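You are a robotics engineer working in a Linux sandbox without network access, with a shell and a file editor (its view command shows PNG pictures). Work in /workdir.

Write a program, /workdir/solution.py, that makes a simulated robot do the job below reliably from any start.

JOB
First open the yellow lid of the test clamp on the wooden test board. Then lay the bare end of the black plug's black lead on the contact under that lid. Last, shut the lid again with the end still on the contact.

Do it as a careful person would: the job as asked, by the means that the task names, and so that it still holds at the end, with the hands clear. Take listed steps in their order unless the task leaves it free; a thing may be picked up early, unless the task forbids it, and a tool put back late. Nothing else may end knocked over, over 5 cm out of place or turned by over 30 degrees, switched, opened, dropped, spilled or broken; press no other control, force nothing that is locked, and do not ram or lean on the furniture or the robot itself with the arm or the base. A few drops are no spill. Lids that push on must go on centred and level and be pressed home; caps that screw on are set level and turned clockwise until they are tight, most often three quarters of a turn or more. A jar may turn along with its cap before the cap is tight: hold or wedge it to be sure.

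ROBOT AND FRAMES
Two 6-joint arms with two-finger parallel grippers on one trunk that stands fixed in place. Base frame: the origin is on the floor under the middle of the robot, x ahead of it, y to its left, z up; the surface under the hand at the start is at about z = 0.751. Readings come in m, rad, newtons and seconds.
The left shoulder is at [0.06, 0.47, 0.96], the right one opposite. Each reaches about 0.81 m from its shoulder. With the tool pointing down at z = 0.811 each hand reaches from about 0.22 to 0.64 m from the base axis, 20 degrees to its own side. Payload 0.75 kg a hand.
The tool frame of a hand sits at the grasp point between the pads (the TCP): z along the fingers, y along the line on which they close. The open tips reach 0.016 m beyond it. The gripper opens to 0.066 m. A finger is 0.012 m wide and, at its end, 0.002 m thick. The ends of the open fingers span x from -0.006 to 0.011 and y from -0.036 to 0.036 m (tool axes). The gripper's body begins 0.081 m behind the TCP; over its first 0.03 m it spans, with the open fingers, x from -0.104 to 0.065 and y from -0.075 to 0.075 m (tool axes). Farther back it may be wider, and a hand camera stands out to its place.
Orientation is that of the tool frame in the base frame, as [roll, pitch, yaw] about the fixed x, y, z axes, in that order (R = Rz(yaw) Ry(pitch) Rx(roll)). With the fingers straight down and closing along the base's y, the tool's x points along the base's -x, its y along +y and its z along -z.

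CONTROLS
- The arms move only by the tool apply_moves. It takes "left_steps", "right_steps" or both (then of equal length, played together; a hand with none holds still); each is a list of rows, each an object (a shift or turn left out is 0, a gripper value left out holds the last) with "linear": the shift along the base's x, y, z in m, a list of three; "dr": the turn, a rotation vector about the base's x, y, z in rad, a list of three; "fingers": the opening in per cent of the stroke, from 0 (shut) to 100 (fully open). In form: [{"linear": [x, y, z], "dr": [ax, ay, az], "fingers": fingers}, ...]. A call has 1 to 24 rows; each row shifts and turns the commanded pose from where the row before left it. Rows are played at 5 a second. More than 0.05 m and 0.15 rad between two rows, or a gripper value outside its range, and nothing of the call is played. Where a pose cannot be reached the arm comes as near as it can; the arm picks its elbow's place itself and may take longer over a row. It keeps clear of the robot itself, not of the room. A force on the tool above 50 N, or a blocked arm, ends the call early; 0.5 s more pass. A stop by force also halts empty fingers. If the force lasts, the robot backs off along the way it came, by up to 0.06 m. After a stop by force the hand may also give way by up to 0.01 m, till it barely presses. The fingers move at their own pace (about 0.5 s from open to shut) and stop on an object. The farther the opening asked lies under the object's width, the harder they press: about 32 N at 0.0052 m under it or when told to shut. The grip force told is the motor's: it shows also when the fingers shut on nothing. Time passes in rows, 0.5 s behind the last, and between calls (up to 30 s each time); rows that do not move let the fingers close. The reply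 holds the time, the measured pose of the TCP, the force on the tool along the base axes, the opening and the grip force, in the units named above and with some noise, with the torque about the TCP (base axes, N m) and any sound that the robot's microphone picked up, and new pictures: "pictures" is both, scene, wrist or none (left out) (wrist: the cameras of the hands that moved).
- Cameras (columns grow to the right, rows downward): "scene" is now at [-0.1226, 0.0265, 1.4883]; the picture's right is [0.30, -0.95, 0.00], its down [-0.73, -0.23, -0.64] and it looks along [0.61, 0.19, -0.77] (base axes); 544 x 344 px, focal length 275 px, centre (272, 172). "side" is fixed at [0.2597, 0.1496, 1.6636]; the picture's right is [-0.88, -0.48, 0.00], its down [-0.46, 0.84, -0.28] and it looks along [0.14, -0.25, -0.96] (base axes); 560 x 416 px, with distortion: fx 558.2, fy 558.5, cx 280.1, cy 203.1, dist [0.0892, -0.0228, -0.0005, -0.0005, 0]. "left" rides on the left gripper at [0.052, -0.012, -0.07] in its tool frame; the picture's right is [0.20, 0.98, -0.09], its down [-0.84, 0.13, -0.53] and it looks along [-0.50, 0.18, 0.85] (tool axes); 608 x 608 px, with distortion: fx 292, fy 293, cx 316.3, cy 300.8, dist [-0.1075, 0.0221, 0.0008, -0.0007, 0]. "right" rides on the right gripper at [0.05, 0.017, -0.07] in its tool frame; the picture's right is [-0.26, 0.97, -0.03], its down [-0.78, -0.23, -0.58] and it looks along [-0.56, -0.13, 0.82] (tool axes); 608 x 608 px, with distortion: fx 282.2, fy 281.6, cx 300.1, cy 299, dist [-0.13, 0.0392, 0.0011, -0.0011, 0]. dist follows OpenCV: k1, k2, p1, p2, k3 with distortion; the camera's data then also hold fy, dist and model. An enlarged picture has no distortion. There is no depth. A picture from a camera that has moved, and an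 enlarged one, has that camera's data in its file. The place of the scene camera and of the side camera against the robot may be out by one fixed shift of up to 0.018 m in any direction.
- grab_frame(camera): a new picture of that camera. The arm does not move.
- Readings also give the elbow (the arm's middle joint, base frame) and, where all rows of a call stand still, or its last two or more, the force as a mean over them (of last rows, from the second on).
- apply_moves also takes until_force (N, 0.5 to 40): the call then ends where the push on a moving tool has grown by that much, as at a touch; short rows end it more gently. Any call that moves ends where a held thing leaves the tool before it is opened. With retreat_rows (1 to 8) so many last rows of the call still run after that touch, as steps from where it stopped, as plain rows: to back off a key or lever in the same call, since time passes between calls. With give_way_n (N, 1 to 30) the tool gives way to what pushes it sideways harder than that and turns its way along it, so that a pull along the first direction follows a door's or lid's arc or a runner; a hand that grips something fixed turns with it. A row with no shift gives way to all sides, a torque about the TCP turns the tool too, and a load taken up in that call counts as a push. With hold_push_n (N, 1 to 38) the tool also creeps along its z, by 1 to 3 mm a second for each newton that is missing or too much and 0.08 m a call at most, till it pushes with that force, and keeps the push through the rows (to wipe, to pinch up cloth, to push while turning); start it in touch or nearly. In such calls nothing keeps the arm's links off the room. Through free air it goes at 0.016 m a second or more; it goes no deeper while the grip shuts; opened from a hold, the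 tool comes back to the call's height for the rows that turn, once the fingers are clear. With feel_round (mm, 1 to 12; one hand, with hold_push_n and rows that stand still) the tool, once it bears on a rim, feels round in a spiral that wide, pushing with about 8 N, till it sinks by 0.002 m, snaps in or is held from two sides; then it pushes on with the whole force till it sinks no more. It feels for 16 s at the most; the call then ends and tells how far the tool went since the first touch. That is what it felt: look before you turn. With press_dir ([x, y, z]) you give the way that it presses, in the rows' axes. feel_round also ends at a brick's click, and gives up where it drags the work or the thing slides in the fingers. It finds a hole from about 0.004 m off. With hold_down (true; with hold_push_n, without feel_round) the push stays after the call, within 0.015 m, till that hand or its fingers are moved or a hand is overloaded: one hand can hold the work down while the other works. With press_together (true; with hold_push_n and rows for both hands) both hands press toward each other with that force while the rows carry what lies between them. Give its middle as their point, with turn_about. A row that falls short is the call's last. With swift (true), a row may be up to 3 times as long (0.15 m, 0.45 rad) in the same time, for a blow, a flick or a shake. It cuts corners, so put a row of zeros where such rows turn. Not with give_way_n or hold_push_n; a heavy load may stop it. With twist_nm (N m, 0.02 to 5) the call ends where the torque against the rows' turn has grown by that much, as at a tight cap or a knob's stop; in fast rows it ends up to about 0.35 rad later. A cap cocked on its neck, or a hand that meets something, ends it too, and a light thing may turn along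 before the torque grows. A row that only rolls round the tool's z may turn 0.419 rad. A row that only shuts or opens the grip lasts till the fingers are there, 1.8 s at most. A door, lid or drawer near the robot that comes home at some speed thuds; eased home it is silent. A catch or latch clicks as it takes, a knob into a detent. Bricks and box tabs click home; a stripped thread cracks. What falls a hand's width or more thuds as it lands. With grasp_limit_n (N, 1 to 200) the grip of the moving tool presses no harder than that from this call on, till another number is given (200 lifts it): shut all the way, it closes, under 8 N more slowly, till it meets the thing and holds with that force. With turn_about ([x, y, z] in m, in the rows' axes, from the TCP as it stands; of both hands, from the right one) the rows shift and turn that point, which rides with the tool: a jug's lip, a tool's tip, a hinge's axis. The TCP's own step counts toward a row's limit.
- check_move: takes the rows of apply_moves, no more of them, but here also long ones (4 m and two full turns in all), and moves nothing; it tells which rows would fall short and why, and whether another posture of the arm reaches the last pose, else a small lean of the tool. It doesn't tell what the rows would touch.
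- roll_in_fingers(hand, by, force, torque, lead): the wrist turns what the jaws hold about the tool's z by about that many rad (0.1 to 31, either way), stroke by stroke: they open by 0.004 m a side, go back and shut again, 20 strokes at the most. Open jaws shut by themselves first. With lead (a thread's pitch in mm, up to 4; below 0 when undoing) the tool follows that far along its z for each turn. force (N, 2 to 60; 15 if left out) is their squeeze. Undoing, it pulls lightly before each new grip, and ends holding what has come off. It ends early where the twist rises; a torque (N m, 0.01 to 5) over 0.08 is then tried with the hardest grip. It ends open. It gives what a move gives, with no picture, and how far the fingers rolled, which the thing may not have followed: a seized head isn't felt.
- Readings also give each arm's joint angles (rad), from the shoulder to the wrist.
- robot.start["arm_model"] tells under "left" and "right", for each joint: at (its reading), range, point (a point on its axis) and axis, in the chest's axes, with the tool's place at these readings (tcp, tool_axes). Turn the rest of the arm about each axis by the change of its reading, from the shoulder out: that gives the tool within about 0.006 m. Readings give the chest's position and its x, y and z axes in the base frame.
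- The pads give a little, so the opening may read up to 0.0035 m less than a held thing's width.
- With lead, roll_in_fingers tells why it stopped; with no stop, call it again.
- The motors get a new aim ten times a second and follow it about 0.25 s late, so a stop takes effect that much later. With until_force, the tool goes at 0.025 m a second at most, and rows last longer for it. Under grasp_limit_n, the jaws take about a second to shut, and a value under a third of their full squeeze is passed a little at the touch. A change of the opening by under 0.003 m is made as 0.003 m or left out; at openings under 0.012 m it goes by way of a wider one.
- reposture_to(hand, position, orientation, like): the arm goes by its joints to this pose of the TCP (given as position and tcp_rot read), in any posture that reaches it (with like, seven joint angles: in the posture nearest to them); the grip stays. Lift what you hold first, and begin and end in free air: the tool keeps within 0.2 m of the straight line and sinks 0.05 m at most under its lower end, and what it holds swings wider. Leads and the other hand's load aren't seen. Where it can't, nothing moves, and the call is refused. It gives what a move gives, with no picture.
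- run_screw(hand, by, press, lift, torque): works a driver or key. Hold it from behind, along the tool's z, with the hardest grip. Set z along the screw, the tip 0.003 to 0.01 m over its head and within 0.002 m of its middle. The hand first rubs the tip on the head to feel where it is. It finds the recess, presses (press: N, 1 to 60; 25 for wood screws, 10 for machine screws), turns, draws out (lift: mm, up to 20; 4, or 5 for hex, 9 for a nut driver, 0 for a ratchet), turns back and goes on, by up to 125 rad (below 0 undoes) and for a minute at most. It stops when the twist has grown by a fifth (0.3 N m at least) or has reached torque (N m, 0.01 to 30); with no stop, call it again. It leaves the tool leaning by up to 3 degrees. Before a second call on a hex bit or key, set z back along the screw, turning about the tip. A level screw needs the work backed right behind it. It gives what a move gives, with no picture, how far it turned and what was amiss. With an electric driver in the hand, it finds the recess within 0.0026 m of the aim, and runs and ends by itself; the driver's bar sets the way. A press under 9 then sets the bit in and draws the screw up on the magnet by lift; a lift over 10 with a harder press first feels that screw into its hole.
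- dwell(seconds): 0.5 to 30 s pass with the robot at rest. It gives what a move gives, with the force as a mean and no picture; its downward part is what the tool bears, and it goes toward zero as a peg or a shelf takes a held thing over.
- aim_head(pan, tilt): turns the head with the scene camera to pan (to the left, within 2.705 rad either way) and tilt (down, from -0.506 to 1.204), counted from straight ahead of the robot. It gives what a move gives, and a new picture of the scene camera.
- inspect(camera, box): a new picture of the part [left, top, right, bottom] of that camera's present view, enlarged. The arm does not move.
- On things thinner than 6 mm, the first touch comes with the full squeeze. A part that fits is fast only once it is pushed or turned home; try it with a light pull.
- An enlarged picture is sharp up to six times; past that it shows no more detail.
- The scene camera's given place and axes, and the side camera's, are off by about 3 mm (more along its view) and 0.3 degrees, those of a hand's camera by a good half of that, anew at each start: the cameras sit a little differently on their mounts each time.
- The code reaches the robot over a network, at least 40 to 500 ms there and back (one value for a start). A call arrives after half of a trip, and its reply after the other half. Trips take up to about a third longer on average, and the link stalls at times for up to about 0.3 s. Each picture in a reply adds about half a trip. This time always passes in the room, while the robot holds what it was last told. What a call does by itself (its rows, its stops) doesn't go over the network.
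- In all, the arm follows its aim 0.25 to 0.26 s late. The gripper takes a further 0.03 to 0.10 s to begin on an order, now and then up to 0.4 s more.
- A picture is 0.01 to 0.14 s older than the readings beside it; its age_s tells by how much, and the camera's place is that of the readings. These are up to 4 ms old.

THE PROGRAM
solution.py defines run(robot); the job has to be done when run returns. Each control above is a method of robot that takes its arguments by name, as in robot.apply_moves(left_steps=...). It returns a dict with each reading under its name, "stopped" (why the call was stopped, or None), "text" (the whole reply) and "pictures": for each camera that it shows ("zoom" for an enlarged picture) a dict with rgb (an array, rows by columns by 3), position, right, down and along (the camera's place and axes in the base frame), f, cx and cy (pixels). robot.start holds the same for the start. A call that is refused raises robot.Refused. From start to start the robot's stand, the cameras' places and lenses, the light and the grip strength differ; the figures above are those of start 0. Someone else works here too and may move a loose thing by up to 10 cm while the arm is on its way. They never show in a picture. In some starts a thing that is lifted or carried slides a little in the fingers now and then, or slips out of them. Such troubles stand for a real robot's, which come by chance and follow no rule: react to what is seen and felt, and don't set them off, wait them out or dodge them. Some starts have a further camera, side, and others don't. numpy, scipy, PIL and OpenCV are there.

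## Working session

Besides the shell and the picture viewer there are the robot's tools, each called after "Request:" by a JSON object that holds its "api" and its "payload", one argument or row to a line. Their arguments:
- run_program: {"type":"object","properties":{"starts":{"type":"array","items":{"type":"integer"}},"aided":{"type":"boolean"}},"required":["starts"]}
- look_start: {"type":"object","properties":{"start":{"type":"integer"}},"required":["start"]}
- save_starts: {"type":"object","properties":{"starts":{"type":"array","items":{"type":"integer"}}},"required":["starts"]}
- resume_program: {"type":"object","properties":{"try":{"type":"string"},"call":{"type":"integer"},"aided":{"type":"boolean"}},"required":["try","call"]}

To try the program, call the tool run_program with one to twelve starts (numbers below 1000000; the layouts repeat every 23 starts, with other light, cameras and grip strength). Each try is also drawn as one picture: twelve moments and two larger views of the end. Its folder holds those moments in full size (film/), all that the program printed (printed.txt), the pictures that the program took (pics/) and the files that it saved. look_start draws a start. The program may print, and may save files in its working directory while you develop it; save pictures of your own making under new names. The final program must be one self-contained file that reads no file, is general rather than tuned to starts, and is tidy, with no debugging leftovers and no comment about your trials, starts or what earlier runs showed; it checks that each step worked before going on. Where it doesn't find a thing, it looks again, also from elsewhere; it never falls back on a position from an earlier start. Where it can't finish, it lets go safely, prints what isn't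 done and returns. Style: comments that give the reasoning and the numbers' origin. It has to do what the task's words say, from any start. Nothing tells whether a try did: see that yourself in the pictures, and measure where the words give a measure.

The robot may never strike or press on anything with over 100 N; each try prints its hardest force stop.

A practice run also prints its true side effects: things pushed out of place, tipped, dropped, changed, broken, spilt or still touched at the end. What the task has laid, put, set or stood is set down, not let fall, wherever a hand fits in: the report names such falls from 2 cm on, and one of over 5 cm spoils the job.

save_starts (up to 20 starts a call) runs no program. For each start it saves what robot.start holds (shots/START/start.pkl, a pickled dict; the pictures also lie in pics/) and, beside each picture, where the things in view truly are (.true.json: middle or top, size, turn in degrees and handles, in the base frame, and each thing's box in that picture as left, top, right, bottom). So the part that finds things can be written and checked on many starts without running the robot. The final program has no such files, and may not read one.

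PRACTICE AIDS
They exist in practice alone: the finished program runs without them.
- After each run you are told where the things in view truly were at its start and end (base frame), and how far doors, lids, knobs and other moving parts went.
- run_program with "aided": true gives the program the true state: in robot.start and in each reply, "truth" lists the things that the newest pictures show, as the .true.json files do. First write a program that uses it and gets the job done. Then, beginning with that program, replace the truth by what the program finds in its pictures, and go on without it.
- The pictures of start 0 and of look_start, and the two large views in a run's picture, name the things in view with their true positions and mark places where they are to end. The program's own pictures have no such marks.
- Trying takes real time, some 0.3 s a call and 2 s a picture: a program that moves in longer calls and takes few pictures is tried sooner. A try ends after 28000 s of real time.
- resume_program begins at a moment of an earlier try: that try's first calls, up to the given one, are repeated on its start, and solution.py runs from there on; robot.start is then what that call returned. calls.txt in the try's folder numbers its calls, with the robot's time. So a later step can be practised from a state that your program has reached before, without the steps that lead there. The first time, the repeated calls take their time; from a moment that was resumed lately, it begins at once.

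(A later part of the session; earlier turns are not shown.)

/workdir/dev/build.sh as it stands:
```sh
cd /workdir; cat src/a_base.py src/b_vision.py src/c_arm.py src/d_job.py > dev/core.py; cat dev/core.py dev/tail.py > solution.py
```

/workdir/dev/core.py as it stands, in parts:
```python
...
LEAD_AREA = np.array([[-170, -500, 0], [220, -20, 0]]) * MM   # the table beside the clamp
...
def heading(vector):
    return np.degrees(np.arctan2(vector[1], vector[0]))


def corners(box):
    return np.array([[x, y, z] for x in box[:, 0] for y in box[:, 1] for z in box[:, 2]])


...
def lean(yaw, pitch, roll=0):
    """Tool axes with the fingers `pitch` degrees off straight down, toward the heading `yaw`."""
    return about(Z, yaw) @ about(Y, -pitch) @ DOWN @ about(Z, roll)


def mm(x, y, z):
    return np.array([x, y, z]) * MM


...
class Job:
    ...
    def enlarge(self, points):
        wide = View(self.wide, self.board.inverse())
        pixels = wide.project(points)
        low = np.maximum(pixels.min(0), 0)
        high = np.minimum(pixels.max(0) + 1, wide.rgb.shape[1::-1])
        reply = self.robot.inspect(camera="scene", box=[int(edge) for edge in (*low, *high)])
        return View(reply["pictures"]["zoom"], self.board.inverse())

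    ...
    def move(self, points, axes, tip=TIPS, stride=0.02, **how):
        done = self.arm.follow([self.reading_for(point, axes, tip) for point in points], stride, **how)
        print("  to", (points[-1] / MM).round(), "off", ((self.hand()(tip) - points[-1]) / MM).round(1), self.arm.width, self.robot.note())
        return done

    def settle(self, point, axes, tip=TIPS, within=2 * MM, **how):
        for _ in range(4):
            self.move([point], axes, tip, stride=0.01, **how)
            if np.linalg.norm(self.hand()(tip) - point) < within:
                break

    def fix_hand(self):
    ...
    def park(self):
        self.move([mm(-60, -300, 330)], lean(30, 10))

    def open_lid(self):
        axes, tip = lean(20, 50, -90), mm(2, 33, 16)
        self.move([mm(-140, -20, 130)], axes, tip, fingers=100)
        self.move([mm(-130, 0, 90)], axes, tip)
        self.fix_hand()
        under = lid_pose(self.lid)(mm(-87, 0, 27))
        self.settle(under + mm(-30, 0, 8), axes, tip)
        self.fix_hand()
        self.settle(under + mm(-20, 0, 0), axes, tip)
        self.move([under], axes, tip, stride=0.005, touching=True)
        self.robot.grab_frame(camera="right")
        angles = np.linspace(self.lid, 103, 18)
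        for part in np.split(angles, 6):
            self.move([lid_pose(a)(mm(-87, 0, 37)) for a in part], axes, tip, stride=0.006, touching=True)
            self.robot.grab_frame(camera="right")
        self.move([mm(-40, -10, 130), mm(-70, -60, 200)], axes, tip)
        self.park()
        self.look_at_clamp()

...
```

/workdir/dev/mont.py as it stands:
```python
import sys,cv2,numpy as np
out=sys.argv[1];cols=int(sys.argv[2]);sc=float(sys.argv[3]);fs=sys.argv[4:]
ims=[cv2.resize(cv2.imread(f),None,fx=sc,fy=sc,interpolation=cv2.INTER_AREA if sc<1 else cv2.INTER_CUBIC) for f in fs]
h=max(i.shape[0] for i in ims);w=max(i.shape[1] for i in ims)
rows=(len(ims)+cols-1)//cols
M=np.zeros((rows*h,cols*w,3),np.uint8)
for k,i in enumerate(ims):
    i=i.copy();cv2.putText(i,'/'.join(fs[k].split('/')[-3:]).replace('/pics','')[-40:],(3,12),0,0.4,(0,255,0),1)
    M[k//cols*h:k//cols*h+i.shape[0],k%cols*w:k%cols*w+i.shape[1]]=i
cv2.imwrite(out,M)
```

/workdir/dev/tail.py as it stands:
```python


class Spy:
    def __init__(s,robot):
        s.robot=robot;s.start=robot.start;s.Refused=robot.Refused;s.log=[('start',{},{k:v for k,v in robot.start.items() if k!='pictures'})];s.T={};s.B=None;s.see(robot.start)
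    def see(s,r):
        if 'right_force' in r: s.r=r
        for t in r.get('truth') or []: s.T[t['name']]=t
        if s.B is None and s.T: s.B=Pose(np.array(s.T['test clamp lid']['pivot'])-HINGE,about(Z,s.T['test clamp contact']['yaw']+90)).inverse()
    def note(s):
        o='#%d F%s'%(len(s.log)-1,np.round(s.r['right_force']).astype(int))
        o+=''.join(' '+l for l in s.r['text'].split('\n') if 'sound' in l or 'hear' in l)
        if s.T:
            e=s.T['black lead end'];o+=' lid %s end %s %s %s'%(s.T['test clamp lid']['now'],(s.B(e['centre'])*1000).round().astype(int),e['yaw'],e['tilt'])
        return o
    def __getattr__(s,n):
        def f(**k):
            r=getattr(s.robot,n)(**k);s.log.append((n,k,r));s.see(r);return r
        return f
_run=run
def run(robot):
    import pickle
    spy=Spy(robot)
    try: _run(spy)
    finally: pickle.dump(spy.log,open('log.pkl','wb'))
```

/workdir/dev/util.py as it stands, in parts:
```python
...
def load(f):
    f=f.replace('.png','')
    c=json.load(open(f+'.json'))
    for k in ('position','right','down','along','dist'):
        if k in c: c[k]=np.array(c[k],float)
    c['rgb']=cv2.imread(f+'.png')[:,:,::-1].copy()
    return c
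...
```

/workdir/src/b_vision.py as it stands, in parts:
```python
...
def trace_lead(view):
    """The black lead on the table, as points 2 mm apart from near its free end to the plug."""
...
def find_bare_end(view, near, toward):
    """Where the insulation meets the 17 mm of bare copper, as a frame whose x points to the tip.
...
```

View /tmp/m.png

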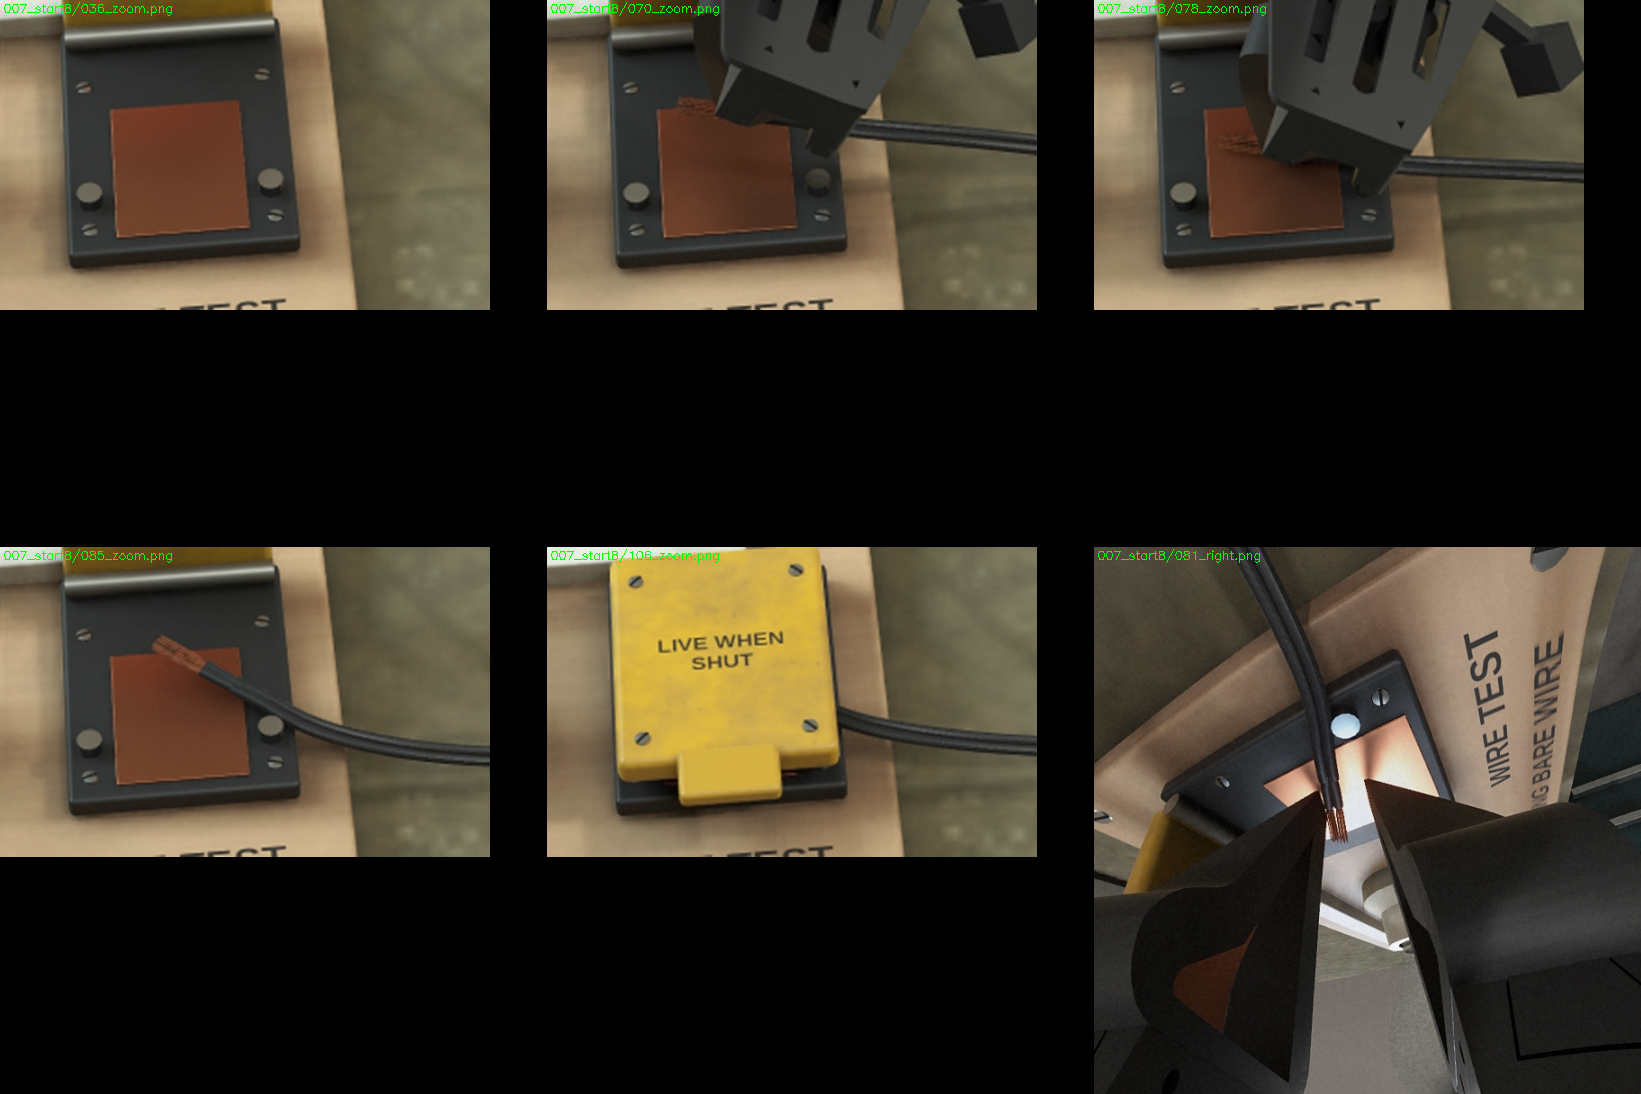

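View /workdir/runs/007_start8/film.png

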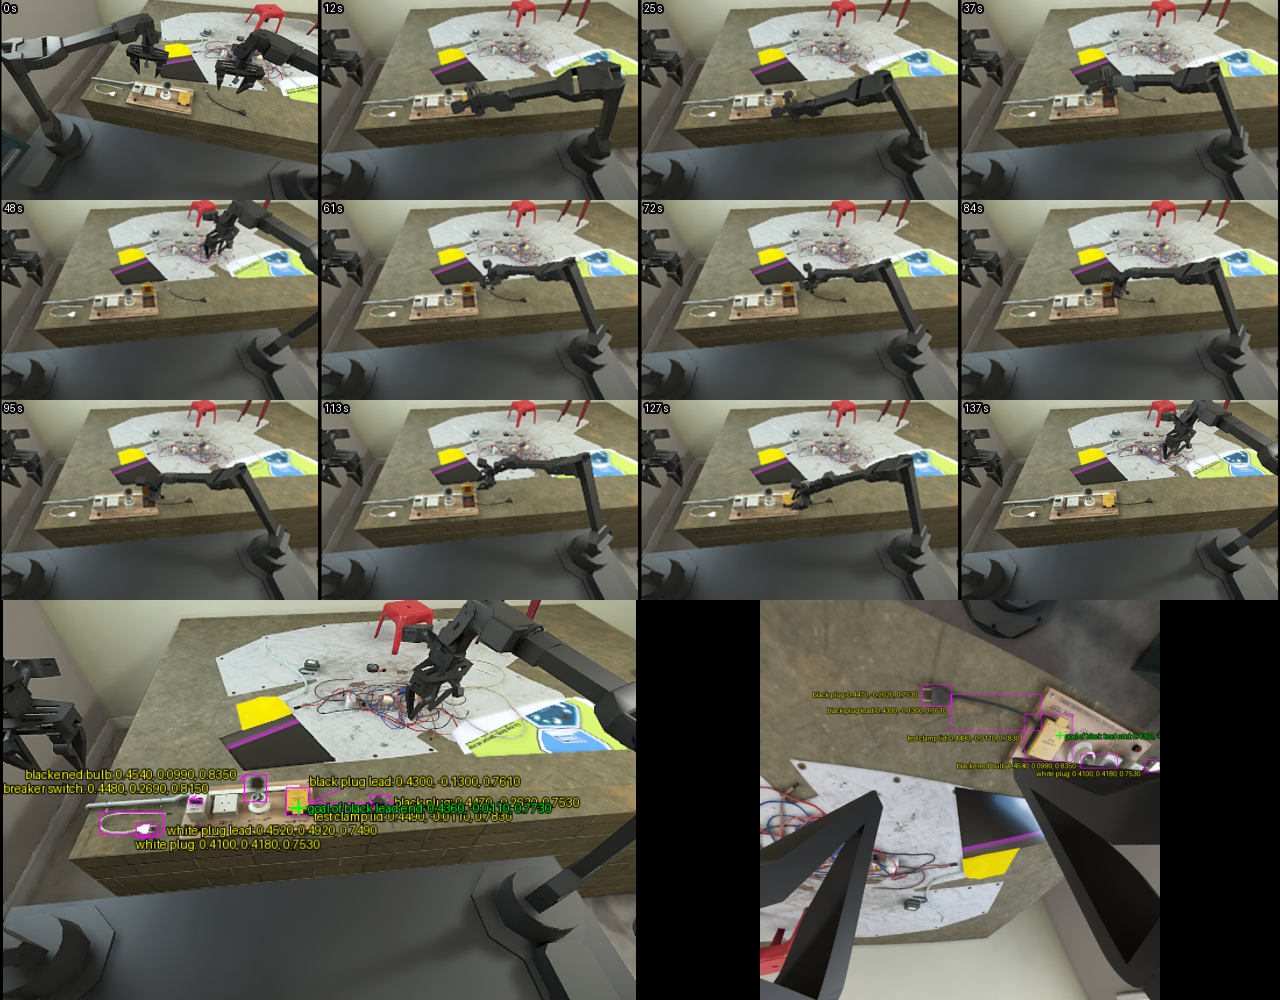

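```bash
cd /workdir && python -c "
import pickle,json
L=pickle.load(open('runs/007_start8/log.pkl','rb'))
print(len(L))
for i in (0,58,69,70,86):
    n,k,r=L[i]
    print(i,n)
    for t in r.get('truth') or []:
        if 'black' in t['name'] and 'bulb' not in t['name'] or 'contact' in t['name']: print('  ',json.dumps({a:b for a,b in t.items() if a not in('box','boxes')},default=str))
print(L[81][2]['text'])
"; cat runs/007_start8/calls.txt | sed -n 60,86p; P=runs/007_start8/pics; python dev/mont.py /tmp/m.png 2 0.9 $P/037_zoom.png $P/071_zoom.png $P/086_zoom.png $P/088_right.png
```

```text
87
0 start
   {"name": "black lead end", "centre": [0.56, -0.144, 0.748], "size": [0.028, 0.006, 0.004], "yaw": 20.0, "tilt": 0, "foot_top_z": [0.746, 0.75]}
   {"name": "test clamp contact", "top": [0.436, -0.011, 0.773], "size": [0.04, 0.05], "yaw": -90.0}
   {"name": "black plug lead", "centre": [0.479, -0.226, 0.749], "corners": [[0.547, -0.149, 0.748], [0.547, -0.149, 0.748], [0.442, -0.325, 0.753], [0.442, -0.325, 0.753]], "top_z": 0.753}
   {"name": "black plug", "centre": [0.442, -0.352, 0.753], "size": [0.034, 0.014, 0.054], "yaw": 180.0, "tilt": 90, "foot_top_z": [0.746, 0.76]}
58 inspect
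   {"name": "black lead end", "centre": [0.446, -0.011, 0.791], "size": [0.028, 0.006, 0.004], "yaw": 75.0, "tilt": 2, "foot_top_z": [0.789, 0.793]}
   {"name": "test clamp contact", "top": [0.436, -0.011, 0.773], "size": [0.04, 0.05], "yaw": -90.0}
   {"name": "black plug lead", "centre": [0.437, -0.129, 0.77], "corners": [[0.441, -0.234, 0.753], [0.442, -0.024, 0.792], [0.442, -0.024, 0.792], [0.441, -0.234, 0.753]], "top_z": 0.792}
   {"name": "black plug", "centre": [0.447, -0.261, 0.753], "size": [0.034, 0.014, 0.054], "yaw": -168.0, "tilt": 90, "foot_top_z": [0.746, 0.76]}
   {"name": "black sign panel offcut", "centre": [0.782, 0.052, 0.747], "size": [0.414, 0.316, 0.003], "yaw": -90.0, "tilt": 0, "foot_top_z": [0.746, 0.749]}
69 inspect
   {"name": "black lead end", "centre": [0.451, -0.017, 0.781], "size": [0.028, 0.006, 0.004], "yaw": 57.0, "tilt": 14, "foot_top_z": [0.776, 0.786]}
   {"name": "test clamp contact", "top": [0.436, -0.011, 0.773], "size": [0.04, 0.05], "yaw": -90.0}
   {"name": "black plug", "centre": [0.447, -0.262, 0.753], "size": [0.034, 0.014, 0.054], "yaw": -165.0, "tilt": 90, "foot_top_z": [0.746, 0.76]}
   {"name": "black plug lead", "centre": [0.43, -0.13, 0.759], "corners": [[0.441, -0.235, 0.753], [0.444, -0.028, 0.778], [0.444, -0.028, 0.778], [0.441, -0.235, 0.753]], "top_z": 0.778}
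70 inspect
   {"name": "black lead end", "centre": [0.451, -0.017, 0.781], "size": [0.028, 0.006, 0.004], "yaw": 57.0, "tilt": 14, "foot_top_z": [0.776, 0.786]}
   {"name": "test clamp contact", "top": [0.436, -0.011, 0.773], "size": [0.04, 0.05], "yaw": -90.0}
   {"name": "black plug", "centre": [0.447, -0.262, 0.753], "size": [0.034, 0.014, 0.054], "yaw": -165.0, "tilt": 90, "foot_top_z": [0.746, 0.76]}
   {"name": "black plug lead", "centre": [0.43, -0.13, 0.759], "corners": [[0.441, -0.235, 0.753], [0.444, -0.028, 0.778], [0.444, -0.028, 0.778], [0.441, -0.235, 0.753]], "top_z": 0.778}
86 inspect
   {"name": "black lead end", "centre": [0.452, -0.016, 0.775], "size": [0.028, 0.006, 0.004], "yaw": 58.0, "tilt": 0, "foot_top_z": [0.773, 0.777]}
   {"name": "test clamp contact", "top": [0.436, -0.011, 0.773], "size": [0.04, 0.05], "yaw": -90.0}
   {"name": "black plug", "centre": [0.447, -0.262, 0.753], "size": [0.034, 0.014, 0.054], "yaw": -165.0, "tilt": 90, "foot_top_z": [0.746, 0.76]}
   {"name": "black plug lead", "centre": [0.43, -0.13, 0.761], "corners": [[0.441, -0.235, 0.753], [0.444, -0.028, 0.775], [0.444, -0.028, 0.775], [0.441, -0.235, 0.753]], "top_z": 0.775}
time: 129.2
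left_position: [0.2725, 0.3609, 1.133]
left_tcp_rot: [-3.115, 0.035, -3.14]
left_force: [8.5, -4.6, 6.8]
left_mean force: [8.99, -5.32, 6.07]
left_wrist_torque: [-0.23, -0.28, -0.05]
left_gripper_width: 0.0659
left_gripper_force: 0.1
left_joint angles: [0.469, -0.394, 0.0, 1.721, 0.007, 1.775, 0.471]
left_elbow: [0.0061, 0.497, 1.26]
right_position: [0.3867, -0.0289, 0.803]
right_tcp_rot: [-3.119, 0.759, -1.601]
right_force: [-1.5, -1.9, 10.4]
right_mean force: [0.12, -1.25, 10.0]
right_wrist_torque: [0.1, -0.01, 0.11]
right_gripper_width: 0.0659
right_gripper_force: 0.2
right_joint angles: [0.763, 0.654, 0.0, 1.71, 1.264, 0.511, -1.836]
right_elbow: [0.2261, -0.3107, 1.162]
right joints allow a turn about the tool's z of: [4.887, -1.222]
chest position: [0.0001, -0.0001, 0.9601]
chest axes: [[1.0, 0.0, 0.0001], [0.0, 1.0, 0.0], [-0.0001, 0.0, 1.0]]
head pan, tilt: [-0.101, 0.881]
heard: click
60 90.2 s apply_moves
61 91.4 s apply_moves
62 92.6 s apply_moves
63 93.8 s apply_moves
64 93.9 s inspect
65 95.3 s apply_moves
66 95.4 s grab_frame
67 99.7 s apply_moves
68 103.9 s apply_moves
69 103.9 s inspect
70 104.1 s inspect
71 109.1 s apply_moves
72 109.2 s grab_frame
73 112.9 s apply_moves
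74 114.7 s apply_moves
75 114.8 s grab_frame
76 117.8 s apply_moves
77 120.0 s apply_moves
78 122.2 s apply_moves
79 124.8 s apply_moves
80 127.0 s apply_moves
81 129.2 s apply_moves
82 129.3 s grab_frame
83 131.1 s apply_moves
84 136.4 s apply_moves
85 136.4 s inspect
86 136.7 s inspect
```

View /tmp/m.png

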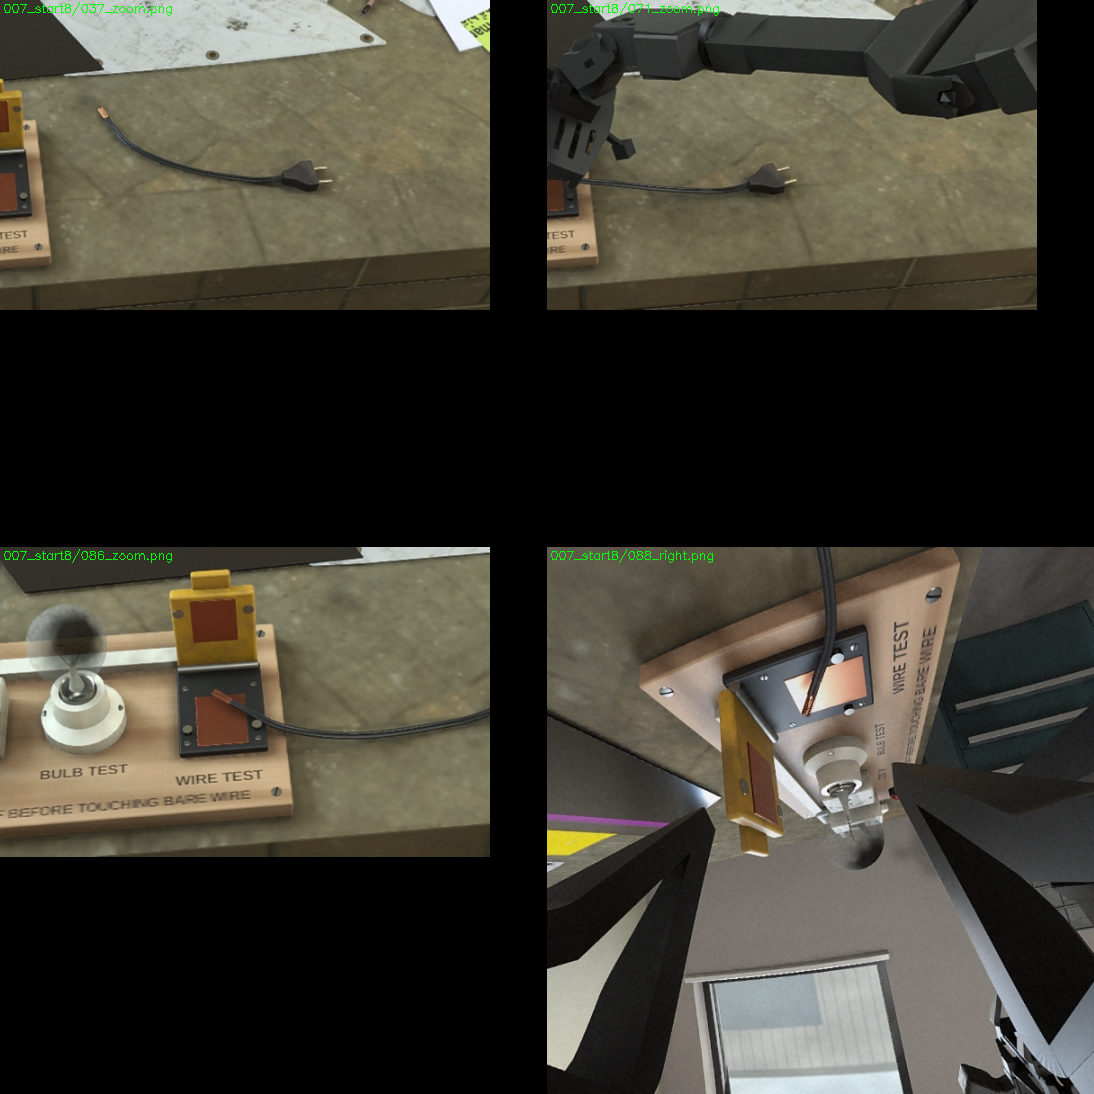

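```bash
cd /workdir && python - <<'E'
import json,glob
for s in range(23):
    for f in sorted(glob.glob(f'shots/{s}/**/*scene*.true.json',recursive=True)):
        T=json.load(open(f)); T=T if isinstance(T,list) else T.get('things',T)
        for t in T:
            if t['name']=='test clamp lid': print(s,t['pivot'],t['now'],end=' ')
            if t['name']=='test clamp contact': print(t['yaw']+90,end=' ')
        print()
E
cat > dev/exp1.py <<'E'


def lay(self):
    T=self.robot.T
    piv=T['test clamp lid']['pivot']
    v=VAR.get((round(piv[0],3),round(piv[1],3)),0)
    print('variant',v,piv)
    lead = trace_lead(self.enlarge(corners(LEAD_AREA)))
    close = self.enlarge(lead[0] + corners(np.array([mm(-80, -80, 0), mm(80, 80, 0)])))
    end = find_bare_end(close, lead[0], heading(lead[0] - lead[12]))
    print("end", end.p, heading(end.R[:, 0]))
    P=35
    axes, spot = lean(heading(end.R[:, 0]), P), end(mm(-8, 0, 0)) * [1, 1, 0]
    self.move([spot + mm(0, 0, 110)], axes)
    self.fix_hand()
    P=22
    axes=lean(heading(end.R[:, 0]), P)
    self.move([spot + mm(0, 0, 90)], axes)
    self.settle(spot + mm(0, 0, 30), axes)
    self.fix_hand()
    self.settle(spot + mm(0, 0, 15), axes, fingers=35)
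    for height in (4, -3):
        self.move([spot + mm(0, 0, height)], axes, stride=0.004, touching=True)
    self.move([spot + mm(0, 0, -3)], axes, fingers=0, touching=True)
    self.move([spot + mm(-15, -10, 55)], axes, stride=0.01)
    H={0:75,1:75,2:110,3:95}[v]
    axes = lean(75, 22)
    self.move([mm(-50, -90, 60)], axes, stride=0.01)
    if v==1:
        self.move([mm(-55, -100, 50)], lean(80,-35), stride=0.01)
        self.robot.grab_frame(camera="right")
        self.enlarge(corners(LEAD_AREA))
        self.robot.dwell(seconds=3)
        self.move([mm(-50, -90, 60)], axes, stride=0.01)
    axes=lean(H,0 if v in (1,3) else 22)
    self.move([mm(-52, -30, 60)], axes, stride=0.01)
    self.fix_hand()
    if v==0:
        self.move([mm(-52, 20, 50)], axes, stride=0.01)
    self.settle(mm(-52, -10, 45), axes)
    for height in (35, 31, 27):
        self.move([mm(-52, -10, height)], axes, stride=0.004, touching=True)
    self.enlarge(corners(np.array([mm(-100, -190, 27), mm(0, 50, 27)])))
    self.move([mm(-52, -10, 27)], axes, fingers=25, touching=True)
    self.move([mm(-52, -14, 50), mm(-60, -60, 150)], axes, stride=0.01)
    self.park()
    self.enlarge(corners(np.array([mm(-100, -90, 27), mm(0, 50, 27)])))
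    self.enlarge(corners(np.array([mm(-100, -330, 27), mm(0, 50, 27)])))
    for k in range(2):
        self.robot.dwell(seconds=15)
        self.robot.grab_frame(camera="scene")
        print(self.robot.note())
Job.lay_lead=lay
Job.shut_lid=lambda s:0
E
```

```text
0 [0.501, -0.009, 0.781] 12.8 6.0 
1 [0.499, 0.044, 0.781] 14.6 6.0 
2 [0.46, -0.023, 0.771] 18.6 1.0 
3 [0.499, 0.037, 0.788] -0.0 7.0 
4 [0.456, -0.018, 0.787] -0.0 -1.0 
5 [0.552, -0.06, 0.778] 13.7 1.0 
6 [0.459, -0.038, 0.783] 18.6 -5.0 
7 [0.539, -0.061, 0.772] 16.0 -2.0 
8 [0.491, -0.011, 0.776] -0.0 0.0 
9 [0.517, -0.092, 0.779] -0.0 -3.0 
10 [0.512, -0.045, 0.777] -0.0 -5.0 
11 [0.49, -0.108, 0.784] -0.0 -6.0 
12 [0.48, -0.046, 0.776] 17.5 -4.0 
13 [0.472, -0.039, 0.78] 13.5 2.0 
14 [0.5, -0.061, 0.788] 13.3 -4.0 
15 [0.45, -0.074, 0.781] -0.0 -6.0 
16 [0.505, 0.024, 0.771] 14.8 5.0 
17 [0.479, -0.007, 0.78] 15.5 6.0 
18 [0.489, -0.033, 0.788] 15.0 3.0 
19 [0.497, -0.07, 0.79] -0.0 -4.0 
20 [0.455, -0.076, 0.784] 15.8 -6.0 
21 [0.521, 0.001, 0.787] 13.2 4.0 
22 [0.493, 0.004, 0.772] 11.5 5.0 
```

```bash
cd /workdir && sed -i 's/self.move(\[mm(-40, -10, 130), mm(-70, -60, 200)\], axes, tip)/self.move([mm(-10, -10, 145), mm(-70, -60, 200)], axes, tip)/' src/d_job.py && sh dev/build.sh && (cat dev/core.py; echo "VAR={(0.512,-0.045):0,(0.48,-0.046):1,(0.472,-0.039):2,(0.489,-0.033):3}"; cat dev/exp1.py dev/tail.py) > solution.py
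```

```text
(no output)
```

Request:
{"api": "run_program", "payload": {
  "starts": [10,12,13,18],
  "aided": true
}}

```text
start 10: the program ran to its end; ended at 141 s after 67 calls; force stops 0; side effects: none; picture: runs/008_start10/film.png
truly, at the start (base frame, m): test clamp lid middle [0.469, -0.042, 0.784], turned to -0.0 degrees (shut 0.0, open 100.0); black lead end middle [0.569, -0.184, 0.749], turned 15.0 degrees; test clamp contact top [0.457, -0.041, 0.774], turned -95.0 degrees; blackened bulb middle [0.483, 0.068, 0.836], turned -95.0 degrees; breaker switch middle [0.491, 0.238, 0.816], turned to -28.0 degrees (shut -28.0, open 28.0); black plug lead middle [0.481, -0.259, 0.75]; black plug middle [0.434, -0.381, 0.754], turned 175.0 degrees
truly, at the end (base frame, m): test clamp lid middle [0.525, -0.046, 0.817], turned to 99.9 degrees (shut 0.0, open 100.0); black lead end middle [0.47, -0.054, 0.78], turned 44.0 degrees; test clamp contact top [0.457, -0.041, 0.774], turned -95.0 degrees; black plug middle [0.45, -0.284, 0.754], turned -147.0 degrees; black plug lead middle [0.427, -0.159, 0.759]; breaker switch middle [0.491, 0.238, 0.816], turned to -28.0 degrees (shut -28.0, open 28.0); white plug middle [0.466, 0.389, 0.754], turned 175.0 degrees
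truly, parts that move: test clamp lid turns from 0 (shut) to 100 (open) degrees: -0 at the start, -0 to 100 on the way, 99.9 at the end; breaker switch turns from -28 (shut) to 28 (open) degrees: -28 at the start, -28 to -28 on the way, -28 at the end
4745868883635
variant 0 [0.512, -0.045, 0.777]
end [ 0.06625349 -0.13436588  0.002     ] 20.039306961500234
  to [  59. -137.  110.] off [-9.7 -2.  -9.2] 0.066 #37 F[-11  -9   4] lid 99.9 end [  69 -134    2] 15.0 0
fix 165 [-0.6  1.9  4.5  0.1 -0.3 -0.4]
  to [  59. -137.   90.] off [-4.1 -3.4 -5.8] 0.066 #39 F[-16 -10   0] lid 99.9 end [  69 -134    2] 15.0 0
  to [  59. -137.   30.] off [-1.2 -2.7 -1.8] 0.066 #40 F[ 0 -1  5] lid 99.9 end [  69 -134    2] 15.0 0
  to [  59. -137.   30.] off [-1.7  2.9 -0.8] 0.066 #41 F[-12  -9   4] lid 99.9 end [  69 -134    2] 15.0 0
  to [  59. -137.   30.] off [-0.1  0.3 -0.9] 0.066 #42 F[-8 -6  2] lid 99.9 end [  69 -134    2] 15.0 0
fix 112 [-0.6  1.8 -0.1  0.4  0.2  0.5]
  to [  59. -137.   15.] off [ 0.6 -0.5  3. ] 0.0232 #44 F[-14  -7   5] lid 99.9 end [  69 -134    2] 15.0 0
  to [  59. -137.   15.] off [-0.3 -0.2 -0.8] 0.0232 #45 F[4 2 5] lid 99.9 end [  69 -134    2] 15.0 0
  to [  59. -137.    4.] off [-2.1  1.4 -0.7] 0.0232 #46 F[-14  -9   5] lid 99.9 end [  69 -134    2] 15.0 0
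  to [  59. -137.   -3.] off [2.  3.7 6.2] 0.0232 #47 F[-14  -9  10] lid 99.9 end [  69 -134    2] 15.0 0
  to [  59. -137.   -3.] off [2.7 4.6 6.2] 0.0053 #48 F[-14  -8   8] lid 99.9 end [  68 -132    2] 16.0 0
  to [  44. -147.   55.] off [-0.   3.9  1. ] 0.0053 #49 F[15 10 -8] lid 99.9 end [  51 -142   54] 16.0 1
  to [-50. -90.  60.] off [-0.9 -2.1 -0.2] 0.0053 #50 F[10  8 -7] lid 99.9 end [-47 -84  61] 70.0 1
  to [-52. -30.  60.] off [-1.   0.4 -2.4] 0.0053 #51 F[-12 -12   2] lid 99.9 end [-49 -21  59] 70.0 2
fix 208 [ 0.9  2.7  1.1  1.9 -1.6 -0.1]
  to [-52.  20.  50.] off [ 1.3 -1.  -0.2] 0.0053 #53 F[-15 -16   2] lid 99.9 end [-50  24  50] 70.0 1
  to [-52. -10.  45.] off [ 1.1 -0.3  0.8] 0.0053 #54 F[16 16 -6] lid 99.9 end [-50  -5  46] 70.0 1
  to [-52. -10.  35.] off [ 1.4 -1.2  0.1] 0.0053 #55 F[3 3 5] lid 99.9 end [-49  -6  35] 70.0 1
  to [-52. -10.  31.] off [ 0.6 -2.1  0.2] 0.0053 #56 F[3 3 6] lid 99.9 end [-50  -7  31] 70.0 1
  to [-52. -10.  27.] off [ 0.9 -1.3  1.4] 0.0053 #57 F[1 1 6] lid 99.9 end [-50  -6  29] 70.0 0
  to [-52. -10.  27.] off [ 1.9 -1.3  1.2] 0.0161 #59 F[7 5 9] lid 99.9 end [-43  -9  32] 51.0 11
  to [-60. -60. 150.] off [0.8 1.7 1.9] 0.0161 #60 F[13 13 -3] lid 99.9 end [-41 -13  33] 44.0 11
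  to [ -60. -300.  330.] off [ 3.9 -0.4  8.8] 0.0161 #61 F[ 2  2 -8] lid 99.9 end [-41 -13  33] 44.0 11
#65 F[ 1  1 -8] lid 99.9 end [-41 -13  33] 44.0 11
#67 F[ 1  1 -8] lid 99.9 end [-41 -13  33] 44.0 11

start 12: the program ran to its end; ended at 133 s after 64 calls; force stops 0; side effects: none; picture: runs/008_start12/film.png
truly, at the start (base frame, m): test clamp lid middle [0.442, -0.043, 0.795], turned to 17.5 degrees (shut 0.0, open 100.0); black lead end middle [0.539, -0.184, 0.748], turned 16.0 degrees; test clamp contact top [0.425, -0.042, 0.773], turned -94.0 degrees; blackened bulb middle [0.45, 0.066, 0.835], turned -94.0 degrees; breaker switch middle [0.455, 0.237, 0.815], turned to -28.0 degrees (shut -28.0, open 28.0); black plug lead middle [0.453, -0.26, 0.749]; white lead end middle [0.481, 0.341, 0.748], turned -102.0 degrees; black plug middle [0.408, -0.383, 0.753], turned 176.0 degrees; white plug middle [0.428, 0.388, 0.753], turned 176.0 degrees
truly, at the end (base frame, m): test clamp lid middle [0.494, -0.047, 0.817], turned to 99.9 degrees (shut 0.0, open 100.0); black lead end middle [0.439, -0.047, 0.776], turned 55.0 degrees; test clamp contact top [0.425, -0.042, 0.773], turned -94.0 degrees; black plug middle [0.419, -0.291, 0.753], turned -166.0 degrees; black plug lead middle [0.409, -0.159, 0.759]; breaker switch middle [0.455, 0.237, 0.815], turned to -28.0 degrees (shut -28.0, open 28.0); white plug middle [0.428, 0.388, 0.753], turned 176.0 degrees; white lead end middle [0.481, 0.341, 0.748], turned -102.0 degrees
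truly, parts that move: test clamp lid turns from 0 (shut) to 100 (open) degrees: 17.5 at the start, 17.5 to 100 on the way, 99.9 at the end; breaker switch turns from -28 (shut) to 28 (open) degrees: -28 at the start, -28 to -28 on the way, -28 at the end
8 0.4 5. ] 0.066 #28 F[11 14 -2] lid 99.9 end [  68 -134    2] 16.0 0
  to [ -60. -300.  330.] off [  1.9 -10.8   1.2] 0.066 #29 F[ -2   0 -11] lid 99.9 end [  68 -134    2] 16.0 0
lid 98.0 0.20457766606257513
variant 1 [0.48, -0.046, 0.776]
end [ 0.06563935 -0.13424706  0.002     ] 22.145421883556864
  to [  58. -137.  110.] off [ -8.3   0.6 -10.3] 0.066 #33 F[-12 -11   4] lid 99.9 end [  68 -134    2] 16.0 0
fix 140 [-6.1  2.7 -0.8 -0.1 -0.1 -0.6]
  to [  58. -137.   90.] off [-0.5 -2.9 -0.5] 0.066 #35 F[-16 -11   0] lid 99.9 end [  68 -134    2] 16.0 0
  to [  58. -137.   30.] off [ 0.9 -1.6  0.4] 0.066 #36 F[4 3 6] lid 99.9 end [  68 -134    2] 16.0 0
fix 95 [-2.1  1.2  1.   0.5  0.2  0.4]
  to [  58. -137.   15.] off [-0.9  0.5 -0.9] 0.0231 #38 F[-13  -9   6] lid 99.9 end [  68 -134    2] 16.0 0
  to [  58. -137.    4.] off [-0.  1. -0.] 0.0231 #39 F[-14  -8   6] lid 99.9 end [  68 -134    2] 16.0 0
  to [  58. -137.   -3.] off [0.9 1.4 6.2] 0.0234 #40 F[-17 -11  15] lid 99.9 end [  68 -134    2] 16.0 0
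  to [  58. -137.   -3.] off [4.5 0.2 6.4] 0.0053 #41 F[-13 -10  11] lid 99.9 end [  73 -135    2] 18.0 1
  to [  43. -147.   55.] off [0.3 2.8 2. ] 0.0053 #42 F[15 10 -8] lid 99.9 end [  54 -143   55] 18.0 0
  to [-50. -90.  60.] off [-1.  -0.5  0.1] 0.0053 #43 F[-4 -2 -8] lid 99.9 end [-46 -81  61] 71.0 2
  to [ -55. -100.   50.] off [ 1.2 -0.6 -3.4] 0.0053 #44 F[-15 -17   3] lid 99.9 end [-51 -96  41] 76.0 56
  to [-50. -90.  60.] off [2.5 3.  3.1] 0.0053 #48 F[14 12 -5] lid 99.9 end [-43 -77  64] 72.0 2
  to [-52. -30.  60.] off [-0.3  0.3 -4.1] 0.0053 #49 F[-17 -19   0] lid 99.9 end [-49 -21  54] 71.0 21
fix 156 [ 1.4 -0.5  0.3  1.5  0.8  0.7]
  to [-52. -10.  45.] off [-0.5 -1.4  0.2] 0.0053 #51 F[-17 -20   2] lid 99.9 end [-50  -3  43] 71.0 22
  to [-52. -10.  35.] off [-0.5 -0.6 -0.7] 0.0053 #52 F[-19 -23   4] lid 99.9 end [-50  -2  33] 71.0 17
  to [-52. -10.  31.] off [-0.4 -0.5  1.8] 0.0053 #53 F[-17 -21   7] lid 100.0 end [-49  -2  32] 71.0 14
  to [-52. -10.  27.] off [0.6 1.1 5.3] 0.0053 #54 F[-11 -13  11] lid 100.0 end [-48   0  32] 71.0 13
  to [-52. -10.  27.] off [0.9 1.6 5.4] 0.0165 #56 F[7 8 1] lid 100.0 end [-41  -4  30] 55.0 4
  to [-60. -60. 150.] off [2.  3.1 2.3] 0.0165 #57 F[17 19 -1] lid 99.9 end [-41  -4  30] 55.0 4
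  to [ -60. -300.  330.] off [ 0.6 -0.6  8.1] 0.0165 #58 F[  0   0 -10] lid 99.9 end [-41  -4  30] 55.0 4
#62 F[ -1   2 -10] lid 99.9 end [-41  -4  30] 55.0 4
#64 F[  0   0 -10] lid 99.9 end [-41  -4  30] 55.0 4

start 13: the program ran to its end; ended at 139 s after 61 calls; force stops 0; side effects: none; picture: runs/008_start13/film.png
truly, at the start (base frame, m): test clamp lid middle [0.432, -0.041, 0.797], turned to 13.5 degrees (shut 0.0, open 100.0); black lead end middle [0.544, -0.17, 0.752], turned 22.0 degrees; test clamp contact top [0.417, -0.041, 0.778], turned -88.0 degrees; blackened bulb middle [0.431, 0.069, 0.839], turned -88.0 degrees; black plug lead middle [0.466, -0.255, 0.753]; breaker switch middle [0.419, 0.239, 0.82], turned to -28.0 degrees (shut -28.0, open 28.0); black plug middle [0.434, -0.382, 0.757], turned -178.0 degrees
truly, at the end (base frame, m): test clamp lid middle [0.485, -0.039, 0.821], turned to 99.3 degrees (shut 0.0, open 100.0); black lead end middle [0.431, -0.042, 0.784], turned 68.0 degrees; test clamp contact top [0.417, -0.041, 0.778], turned -88.0 degrees; black plug middle [0.442, -0.291, 0.757], turned -163.0 degrees; breaker switch middle [0.419, 0.239, 0.82], turned to -28.0 degrees (shut -28.0, open 28.0); black plug lead middle [0.421, -0.159, 0.764]; white plug middle [0.377, 0.387, 0.757], turned -178.0 degrees; white plug lead middle [0.415, 0.462, 0.753]; blackened bulb middle [0.431, 0.069, 0.839], turned -88.0 degrees
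truly, parts that move: test clamp lid turns from 0 (shut) to 100 (open) degrees: 13.5 at the start, 13.5 to 100 on the way, 99.3 at the end; breaker switch turns from -28 (shut) to 28 (open) degrees: -28 at the start, -28 to -28 on the way, -28 at the end
3.   0. 117.] off [-3.6 -1.4 -3.7] 0.066 #26 F[-11 -13   4] lid 82.6 end [  67 -133    2] 22.0 0
  to [ 26.   0. 113.] off [-2.  -1.4 -1.5] 0.0659 #28 F[-13 -17   3] lid 100.0 end [  67 -133    2] 22.0 0
  to [-70. -60. 200.] off [-1.  -1.   1.3] 0.066 #30 F[10 14 -4] lid 98.2 end [  67 -133    2] 22.0 0
  to [ -60. -300.  330.] off [ 1.6 -9.5 -3.9] 0.066 #31 F[-13  -4 -11] lid 98.2 end [  67 -133    2] 22.0 0
lid 97.0 0.21970563514210353
variant 2 [0.472, -0.039, 0.78]
end [ 0.06624124 -0.13338474  0.002     ] 17.157792209728914
  to [  59. -136.  110.] off [-5.   0.9 -1.3] 0.066 #35 F[-12 -10   4] lid 98.2 end [  67 -133    2] 22.0 0
fix 165 [-5.  -1.5 -2.1  0.1 -0.1 -0.1]
  to [  59. -136.   90.] off [-1.1 -1.9 -1.5] 0.066 #37 F[-17 -11   0] lid 98.2 end [  67 -133    2] 22.0 0
  to [  59. -136.   30.] off [ 1.  -0.4 -0.1] 0.066 #38 F[2 2 6] lid 98.2 end [  67 -133    2] 22.0 0
fix 125 [-0.9  1.1  0.1  0.   0.4  0.1]
  to [  59. -136.   15.] off [-0.6 -0.2  0.3] 0.0231 #40 F[5 2 5] lid 98.2 end [  67 -133    2] 22.0 0
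  to [  59. -136.    4.] off [-2.   0.6 -0.9] 0.0231 #41 F[2 0 4] lid 98.2 end [  67 -133    2] 22.0 0
  to [  59. -136.   -3.] off [0.  1.8 4.6] 0.0233 #42 F[-6 -5 10] lid 98.2 end [  67 -133    2] 22.0 0
  to [  59. -136.   -3.] off [2.  0.4 4.7] 0.0051 #43 F[-5 -5  8] lid 98.2 end [  67 -131    2] 21.0 0
  to [  44. -146.   55.] off [ 1.   2.5 -0.6] 0.0051 #44 F[15 11 -8] lid 98.2 end [  52 -140   55] 21.0 1
  to [-50. -90.  60.] off [-0.5 -0.3  1.2] 0.0051 #45 F[  1   0 -10] lid 98.2 end [-51 -78  63] 78.0 2
  to [-52. -30.  60.] off [-1.9 -3.3 -1.9] 0.0051 #46 F[-16 -14   2] lid 98.2 end [-60 -21  62] 112.0 3
fix 97 [ 0.6  5.  -0.4  1.1  2.2  0.8]
  to [-52. -10.  45.] off [ 1.1  0.8 -1.4] 0.0051 #48 F[-14 -14   4] lid 98.2 end [-56  -2  48] 112.0 2
  to [-52. -10.  35.] off [-1.   1.1  0.7] 0.0051 #49 F[4 2 7] lid 98.2 end [-58  -2  40] 112.0 2
  to [-52. -10.  31.] off [-0.6  1.3  1.2] 0.0051 #50 F[5 3 5] lid 98.2 end [-58  -2  36] 112.0 2
  to [-52. -10.  27.] off [-1.5  0.8  1.7] 0.0051 #51 F[4 3 6] lid 99.0 end [-59  -2  33] 112.0 2
  to [-52. -10.  27.] off [-1.3  1.2  1.4] 0.0161 #53 F[5 3 5] lid 99.2 end [-44   2  30] 77.0 9
  to [-60. -60. 150.] off [-0.2  0.9  1.8] 0.0161 #54 F[16 14 -3] lid 99.3 end [-41  -2  34] 68.0 10
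  to [ -60. -300.  330.] off [3.5 0.4 7.5] 0.0161 #55 F[  1   1 -10] lid 99.3 end [-41  -2  34] 68.0 10
#59 F[ 1  1 -8] lid 99.3 end [-41  -2  34] 68.0 10
#61 F[ 0  1 -9] lid 99.3 end [-41  -2  34] 68.0 10

start 18: the program ran to its end; ended at 133 s after 65 calls; force stops 0; side effects: none; picture: runs/008_start18/film.png
truly, at the start (base frame, m): test clamp lid middle [0.45, -0.035, 0.805], turned to 15.0 degrees (shut 0.0, open 100.0); black lead end middle [0.563, -0.163, 0.76], turned 23.0 degrees; test clamp contact top [0.434, -0.035, 0.785], turned -87.0 degrees; blackened bulb middle [0.446, 0.075, 0.847], turned -87.0 degrees; breaker switch middle [0.431, 0.245, 0.827], turned to -28.0 degrees (shut -28.0, open 28.0); black plug lead middle [0.486, -0.249, 0.761]; black plug middle [0.456, -0.376, 0.765], turned -177.0 degrees; white lead end middle [0.445, 0.352, 0.76], turned -95.0 degrees; white plug middle [0.387, 0.392, 0.765], turned -177.0 degrees; white plug lead middle [0.425, 0.467, 0.761]
truly, at the end (base frame, m): test clamp lid middle [0.501, -0.032, 0.829], turned to 96.9 degrees (shut 0.0, open 100.0); black lead end middle [0.447, -0.039, 0.788], turned 67.0 degrees; test clamp contact top [0.434, -0.035, 0.785], turned -87.0 degrees; black plug middle [0.462, -0.286, 0.765], turned -160.0 degrees; breaker switch middle [0.431, 0.245, 0.827], turned to -28.0 degrees (shut -28.0, open 28.0); black plug lead middle [0.436, -0.156, 0.771]; white plug middle [0.387, 0.392, 0.765], turned -177.0 degrees; white lead end middle [0.445, 0.352, 0.76], turned -95.0 degrees; white plug lead middle [0.425, 0.467, 0.761]; blackened bulb middle [0.446, 0.075, 0.847], turned -87.0 degrees
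truly, parts that move: test clamp lid turns from 0 (shut) to 100 (open) degrees: 15 at the start, 15 to 100 on the way, 96.9 at the end; breaker switch turns from -28 (shut) to 28 (open) degrees: -28 at the start, -28 to -28 on the way, -28 at the end; lighter key slides from 0 (shut) to 4 (open) mm: -0 at the start, -0 to -0 on the way, -0 at the end
23.0 0
fix 130 [-5.2 -1.4 -0.7 -0.2 -0.2 -0.6]
  to [  58. -136.   90.] off [-0.4 -2.4 -1.2] 0.0661 #35 F[-15  -9   0] lid 96.9 end [  67 -134    2] 23.0 0
  to [  58. -136.   30.] off [-1.9 -0.4 -0.7] 0.0661 #36 F[ 0 -1  6] lid 96.9 end [  67 -134    2] 23.0 0
  to [  58. -136.   30.] off [2.9 1.6 1.6] 0.0661 #37 F[-14  -9   3] lid 96.9 end [  67 -134    2] 23.0 0
  to [  58. -136.   30.] off [-2.2 -1.1 -2.1] 0.0661 #38 F[16 10 -8] lid 96.9 end [  67 -134    2] 23.0 0
  to [  58. -136.   30.] off [2.1 0.6 2.4] 0.0661 #39 F[ 2  3 -8] lid 96.9 end [  67 -134    2] 23.0 0
fix 94 [-1.8  1.4  0.2  0.5  0.2  0.3]
  to [  58. -136.   15.] off [-0.4  2.2 -0.6] 0.0231 #41 F[-13 -11   4] lid 96.9 end [  67 -134    2] 23.0 0
  to [  58. -136.   15.] off [-2.3 -2.7 -1.9] 0.0231 #42 F[14 12 -8] lid 96.9 end [  67 -134    2] 23.0 0
  to [  58. -136.   15.] off [1.9 0.3 0.9] 0.0231 #43 F[-11  -8   3] lid 96.9 end [  67 -134    2] 23.0 0
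  to [  58. -136.   15.] off [-1.6  0.1 -1.1] 0.0231 #44 F[17 12 -7] lid 96.9 end [  67 -134    2] 23.0 0
  to [  58. -136.    4.] off [-3.5  0.7 -0.8] 0.0231 #45 F[-7 -3  6] lid 96.9 end [  67 -134    2] 23.0 0
  to [  58. -136.   -3.] off [-2.5  1.1  5.9] 0.0231 #46 F[-15 -10  14] lid 96.9 end [  67 -134    2] 23.0 0
  to [  58. -136.   -3.] off [-0.9  1.4  6.2] 0.0053 #47 F[-12  -8  12] lid 96.9 end [  65 -130    2] 20.0 1
  to [  43. -146.   55.] off [0.5 0.1 1.6] 0.0053 #48 F[14 10 -7] lid 96.9 end [  52 -141   55] 20.0 1
  to [-50. -90.  60.] off [-0.2  1.2  3.3] 0.0053 #49 F[-1 -1 -7] lid 96.9 end [-49 -74  65] 79.0 3
  to [-52. -30.  60.] off [-0.4  0.2 -4.4] 0.0053 #50 F[-16 -18   1] lid 96.9 end [-56 -16  52] 100.0 20
fix 64 [ 2.6  6.4 -1.5  0.5  3.1  1.2]
  to [-52. -10.  45.] off [-0.2 -0.1 -0.1] 0.0053 #52 F[2 2 4] lid 96.9 end [-57  -3  43] 97.0 21
  to [-52. -10.  35.] off [-1.4 -1.   0.5] 0.0053 #53 F[-11 -12   6] lid 96.9 end [-58  -4  34] 98.0 21
  to [-52. -10.  31.] off [0.  0.4 2.8] 0.0053 #54 F[0 0 7] lid 96.9 end [-57  -2  33] 97.0 16
  to [-52. -10.  27.] off [0.6 0.9 4.8] 0.0053 #55 F[2 2 8] lid 96.9 end [-56  -1  32] 97.0 12
  to [-52. -10.  27.] off [0.7 1.  4.3] 0.0164 #57 F[3 4 0] lid 96.9 end [-42  -4  30] 67.0 6
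  to [-60. -60. 150.] off [1.7 0.  1.2] 0.0164 #58 F[16 18 -2] lid 96.9 end [-42  -4  30] 67.0 6
  to [ -60. -300.  330.] off [ 1.7 -0.9  7.3] 0.0164 #59 F[ 3  2 -7] lid 96.9 end [-42  -4  30] 67.0 6
#63 F[ 2  0 -7] lid 96.9 end [-42  -4  30] 67.0 6
#65 F[ 1  1 -7] lid 96.9 end [-42  -4  30] 67.0 6
```

```bash
cd /workdir && python dev/mont.py /tmp/m.png 3 0.9 $(for s in 10 12 13 18; do ls runs/008_start$s/pics/*zoom.png | tail -3; done)
```

```text
(no output)
```

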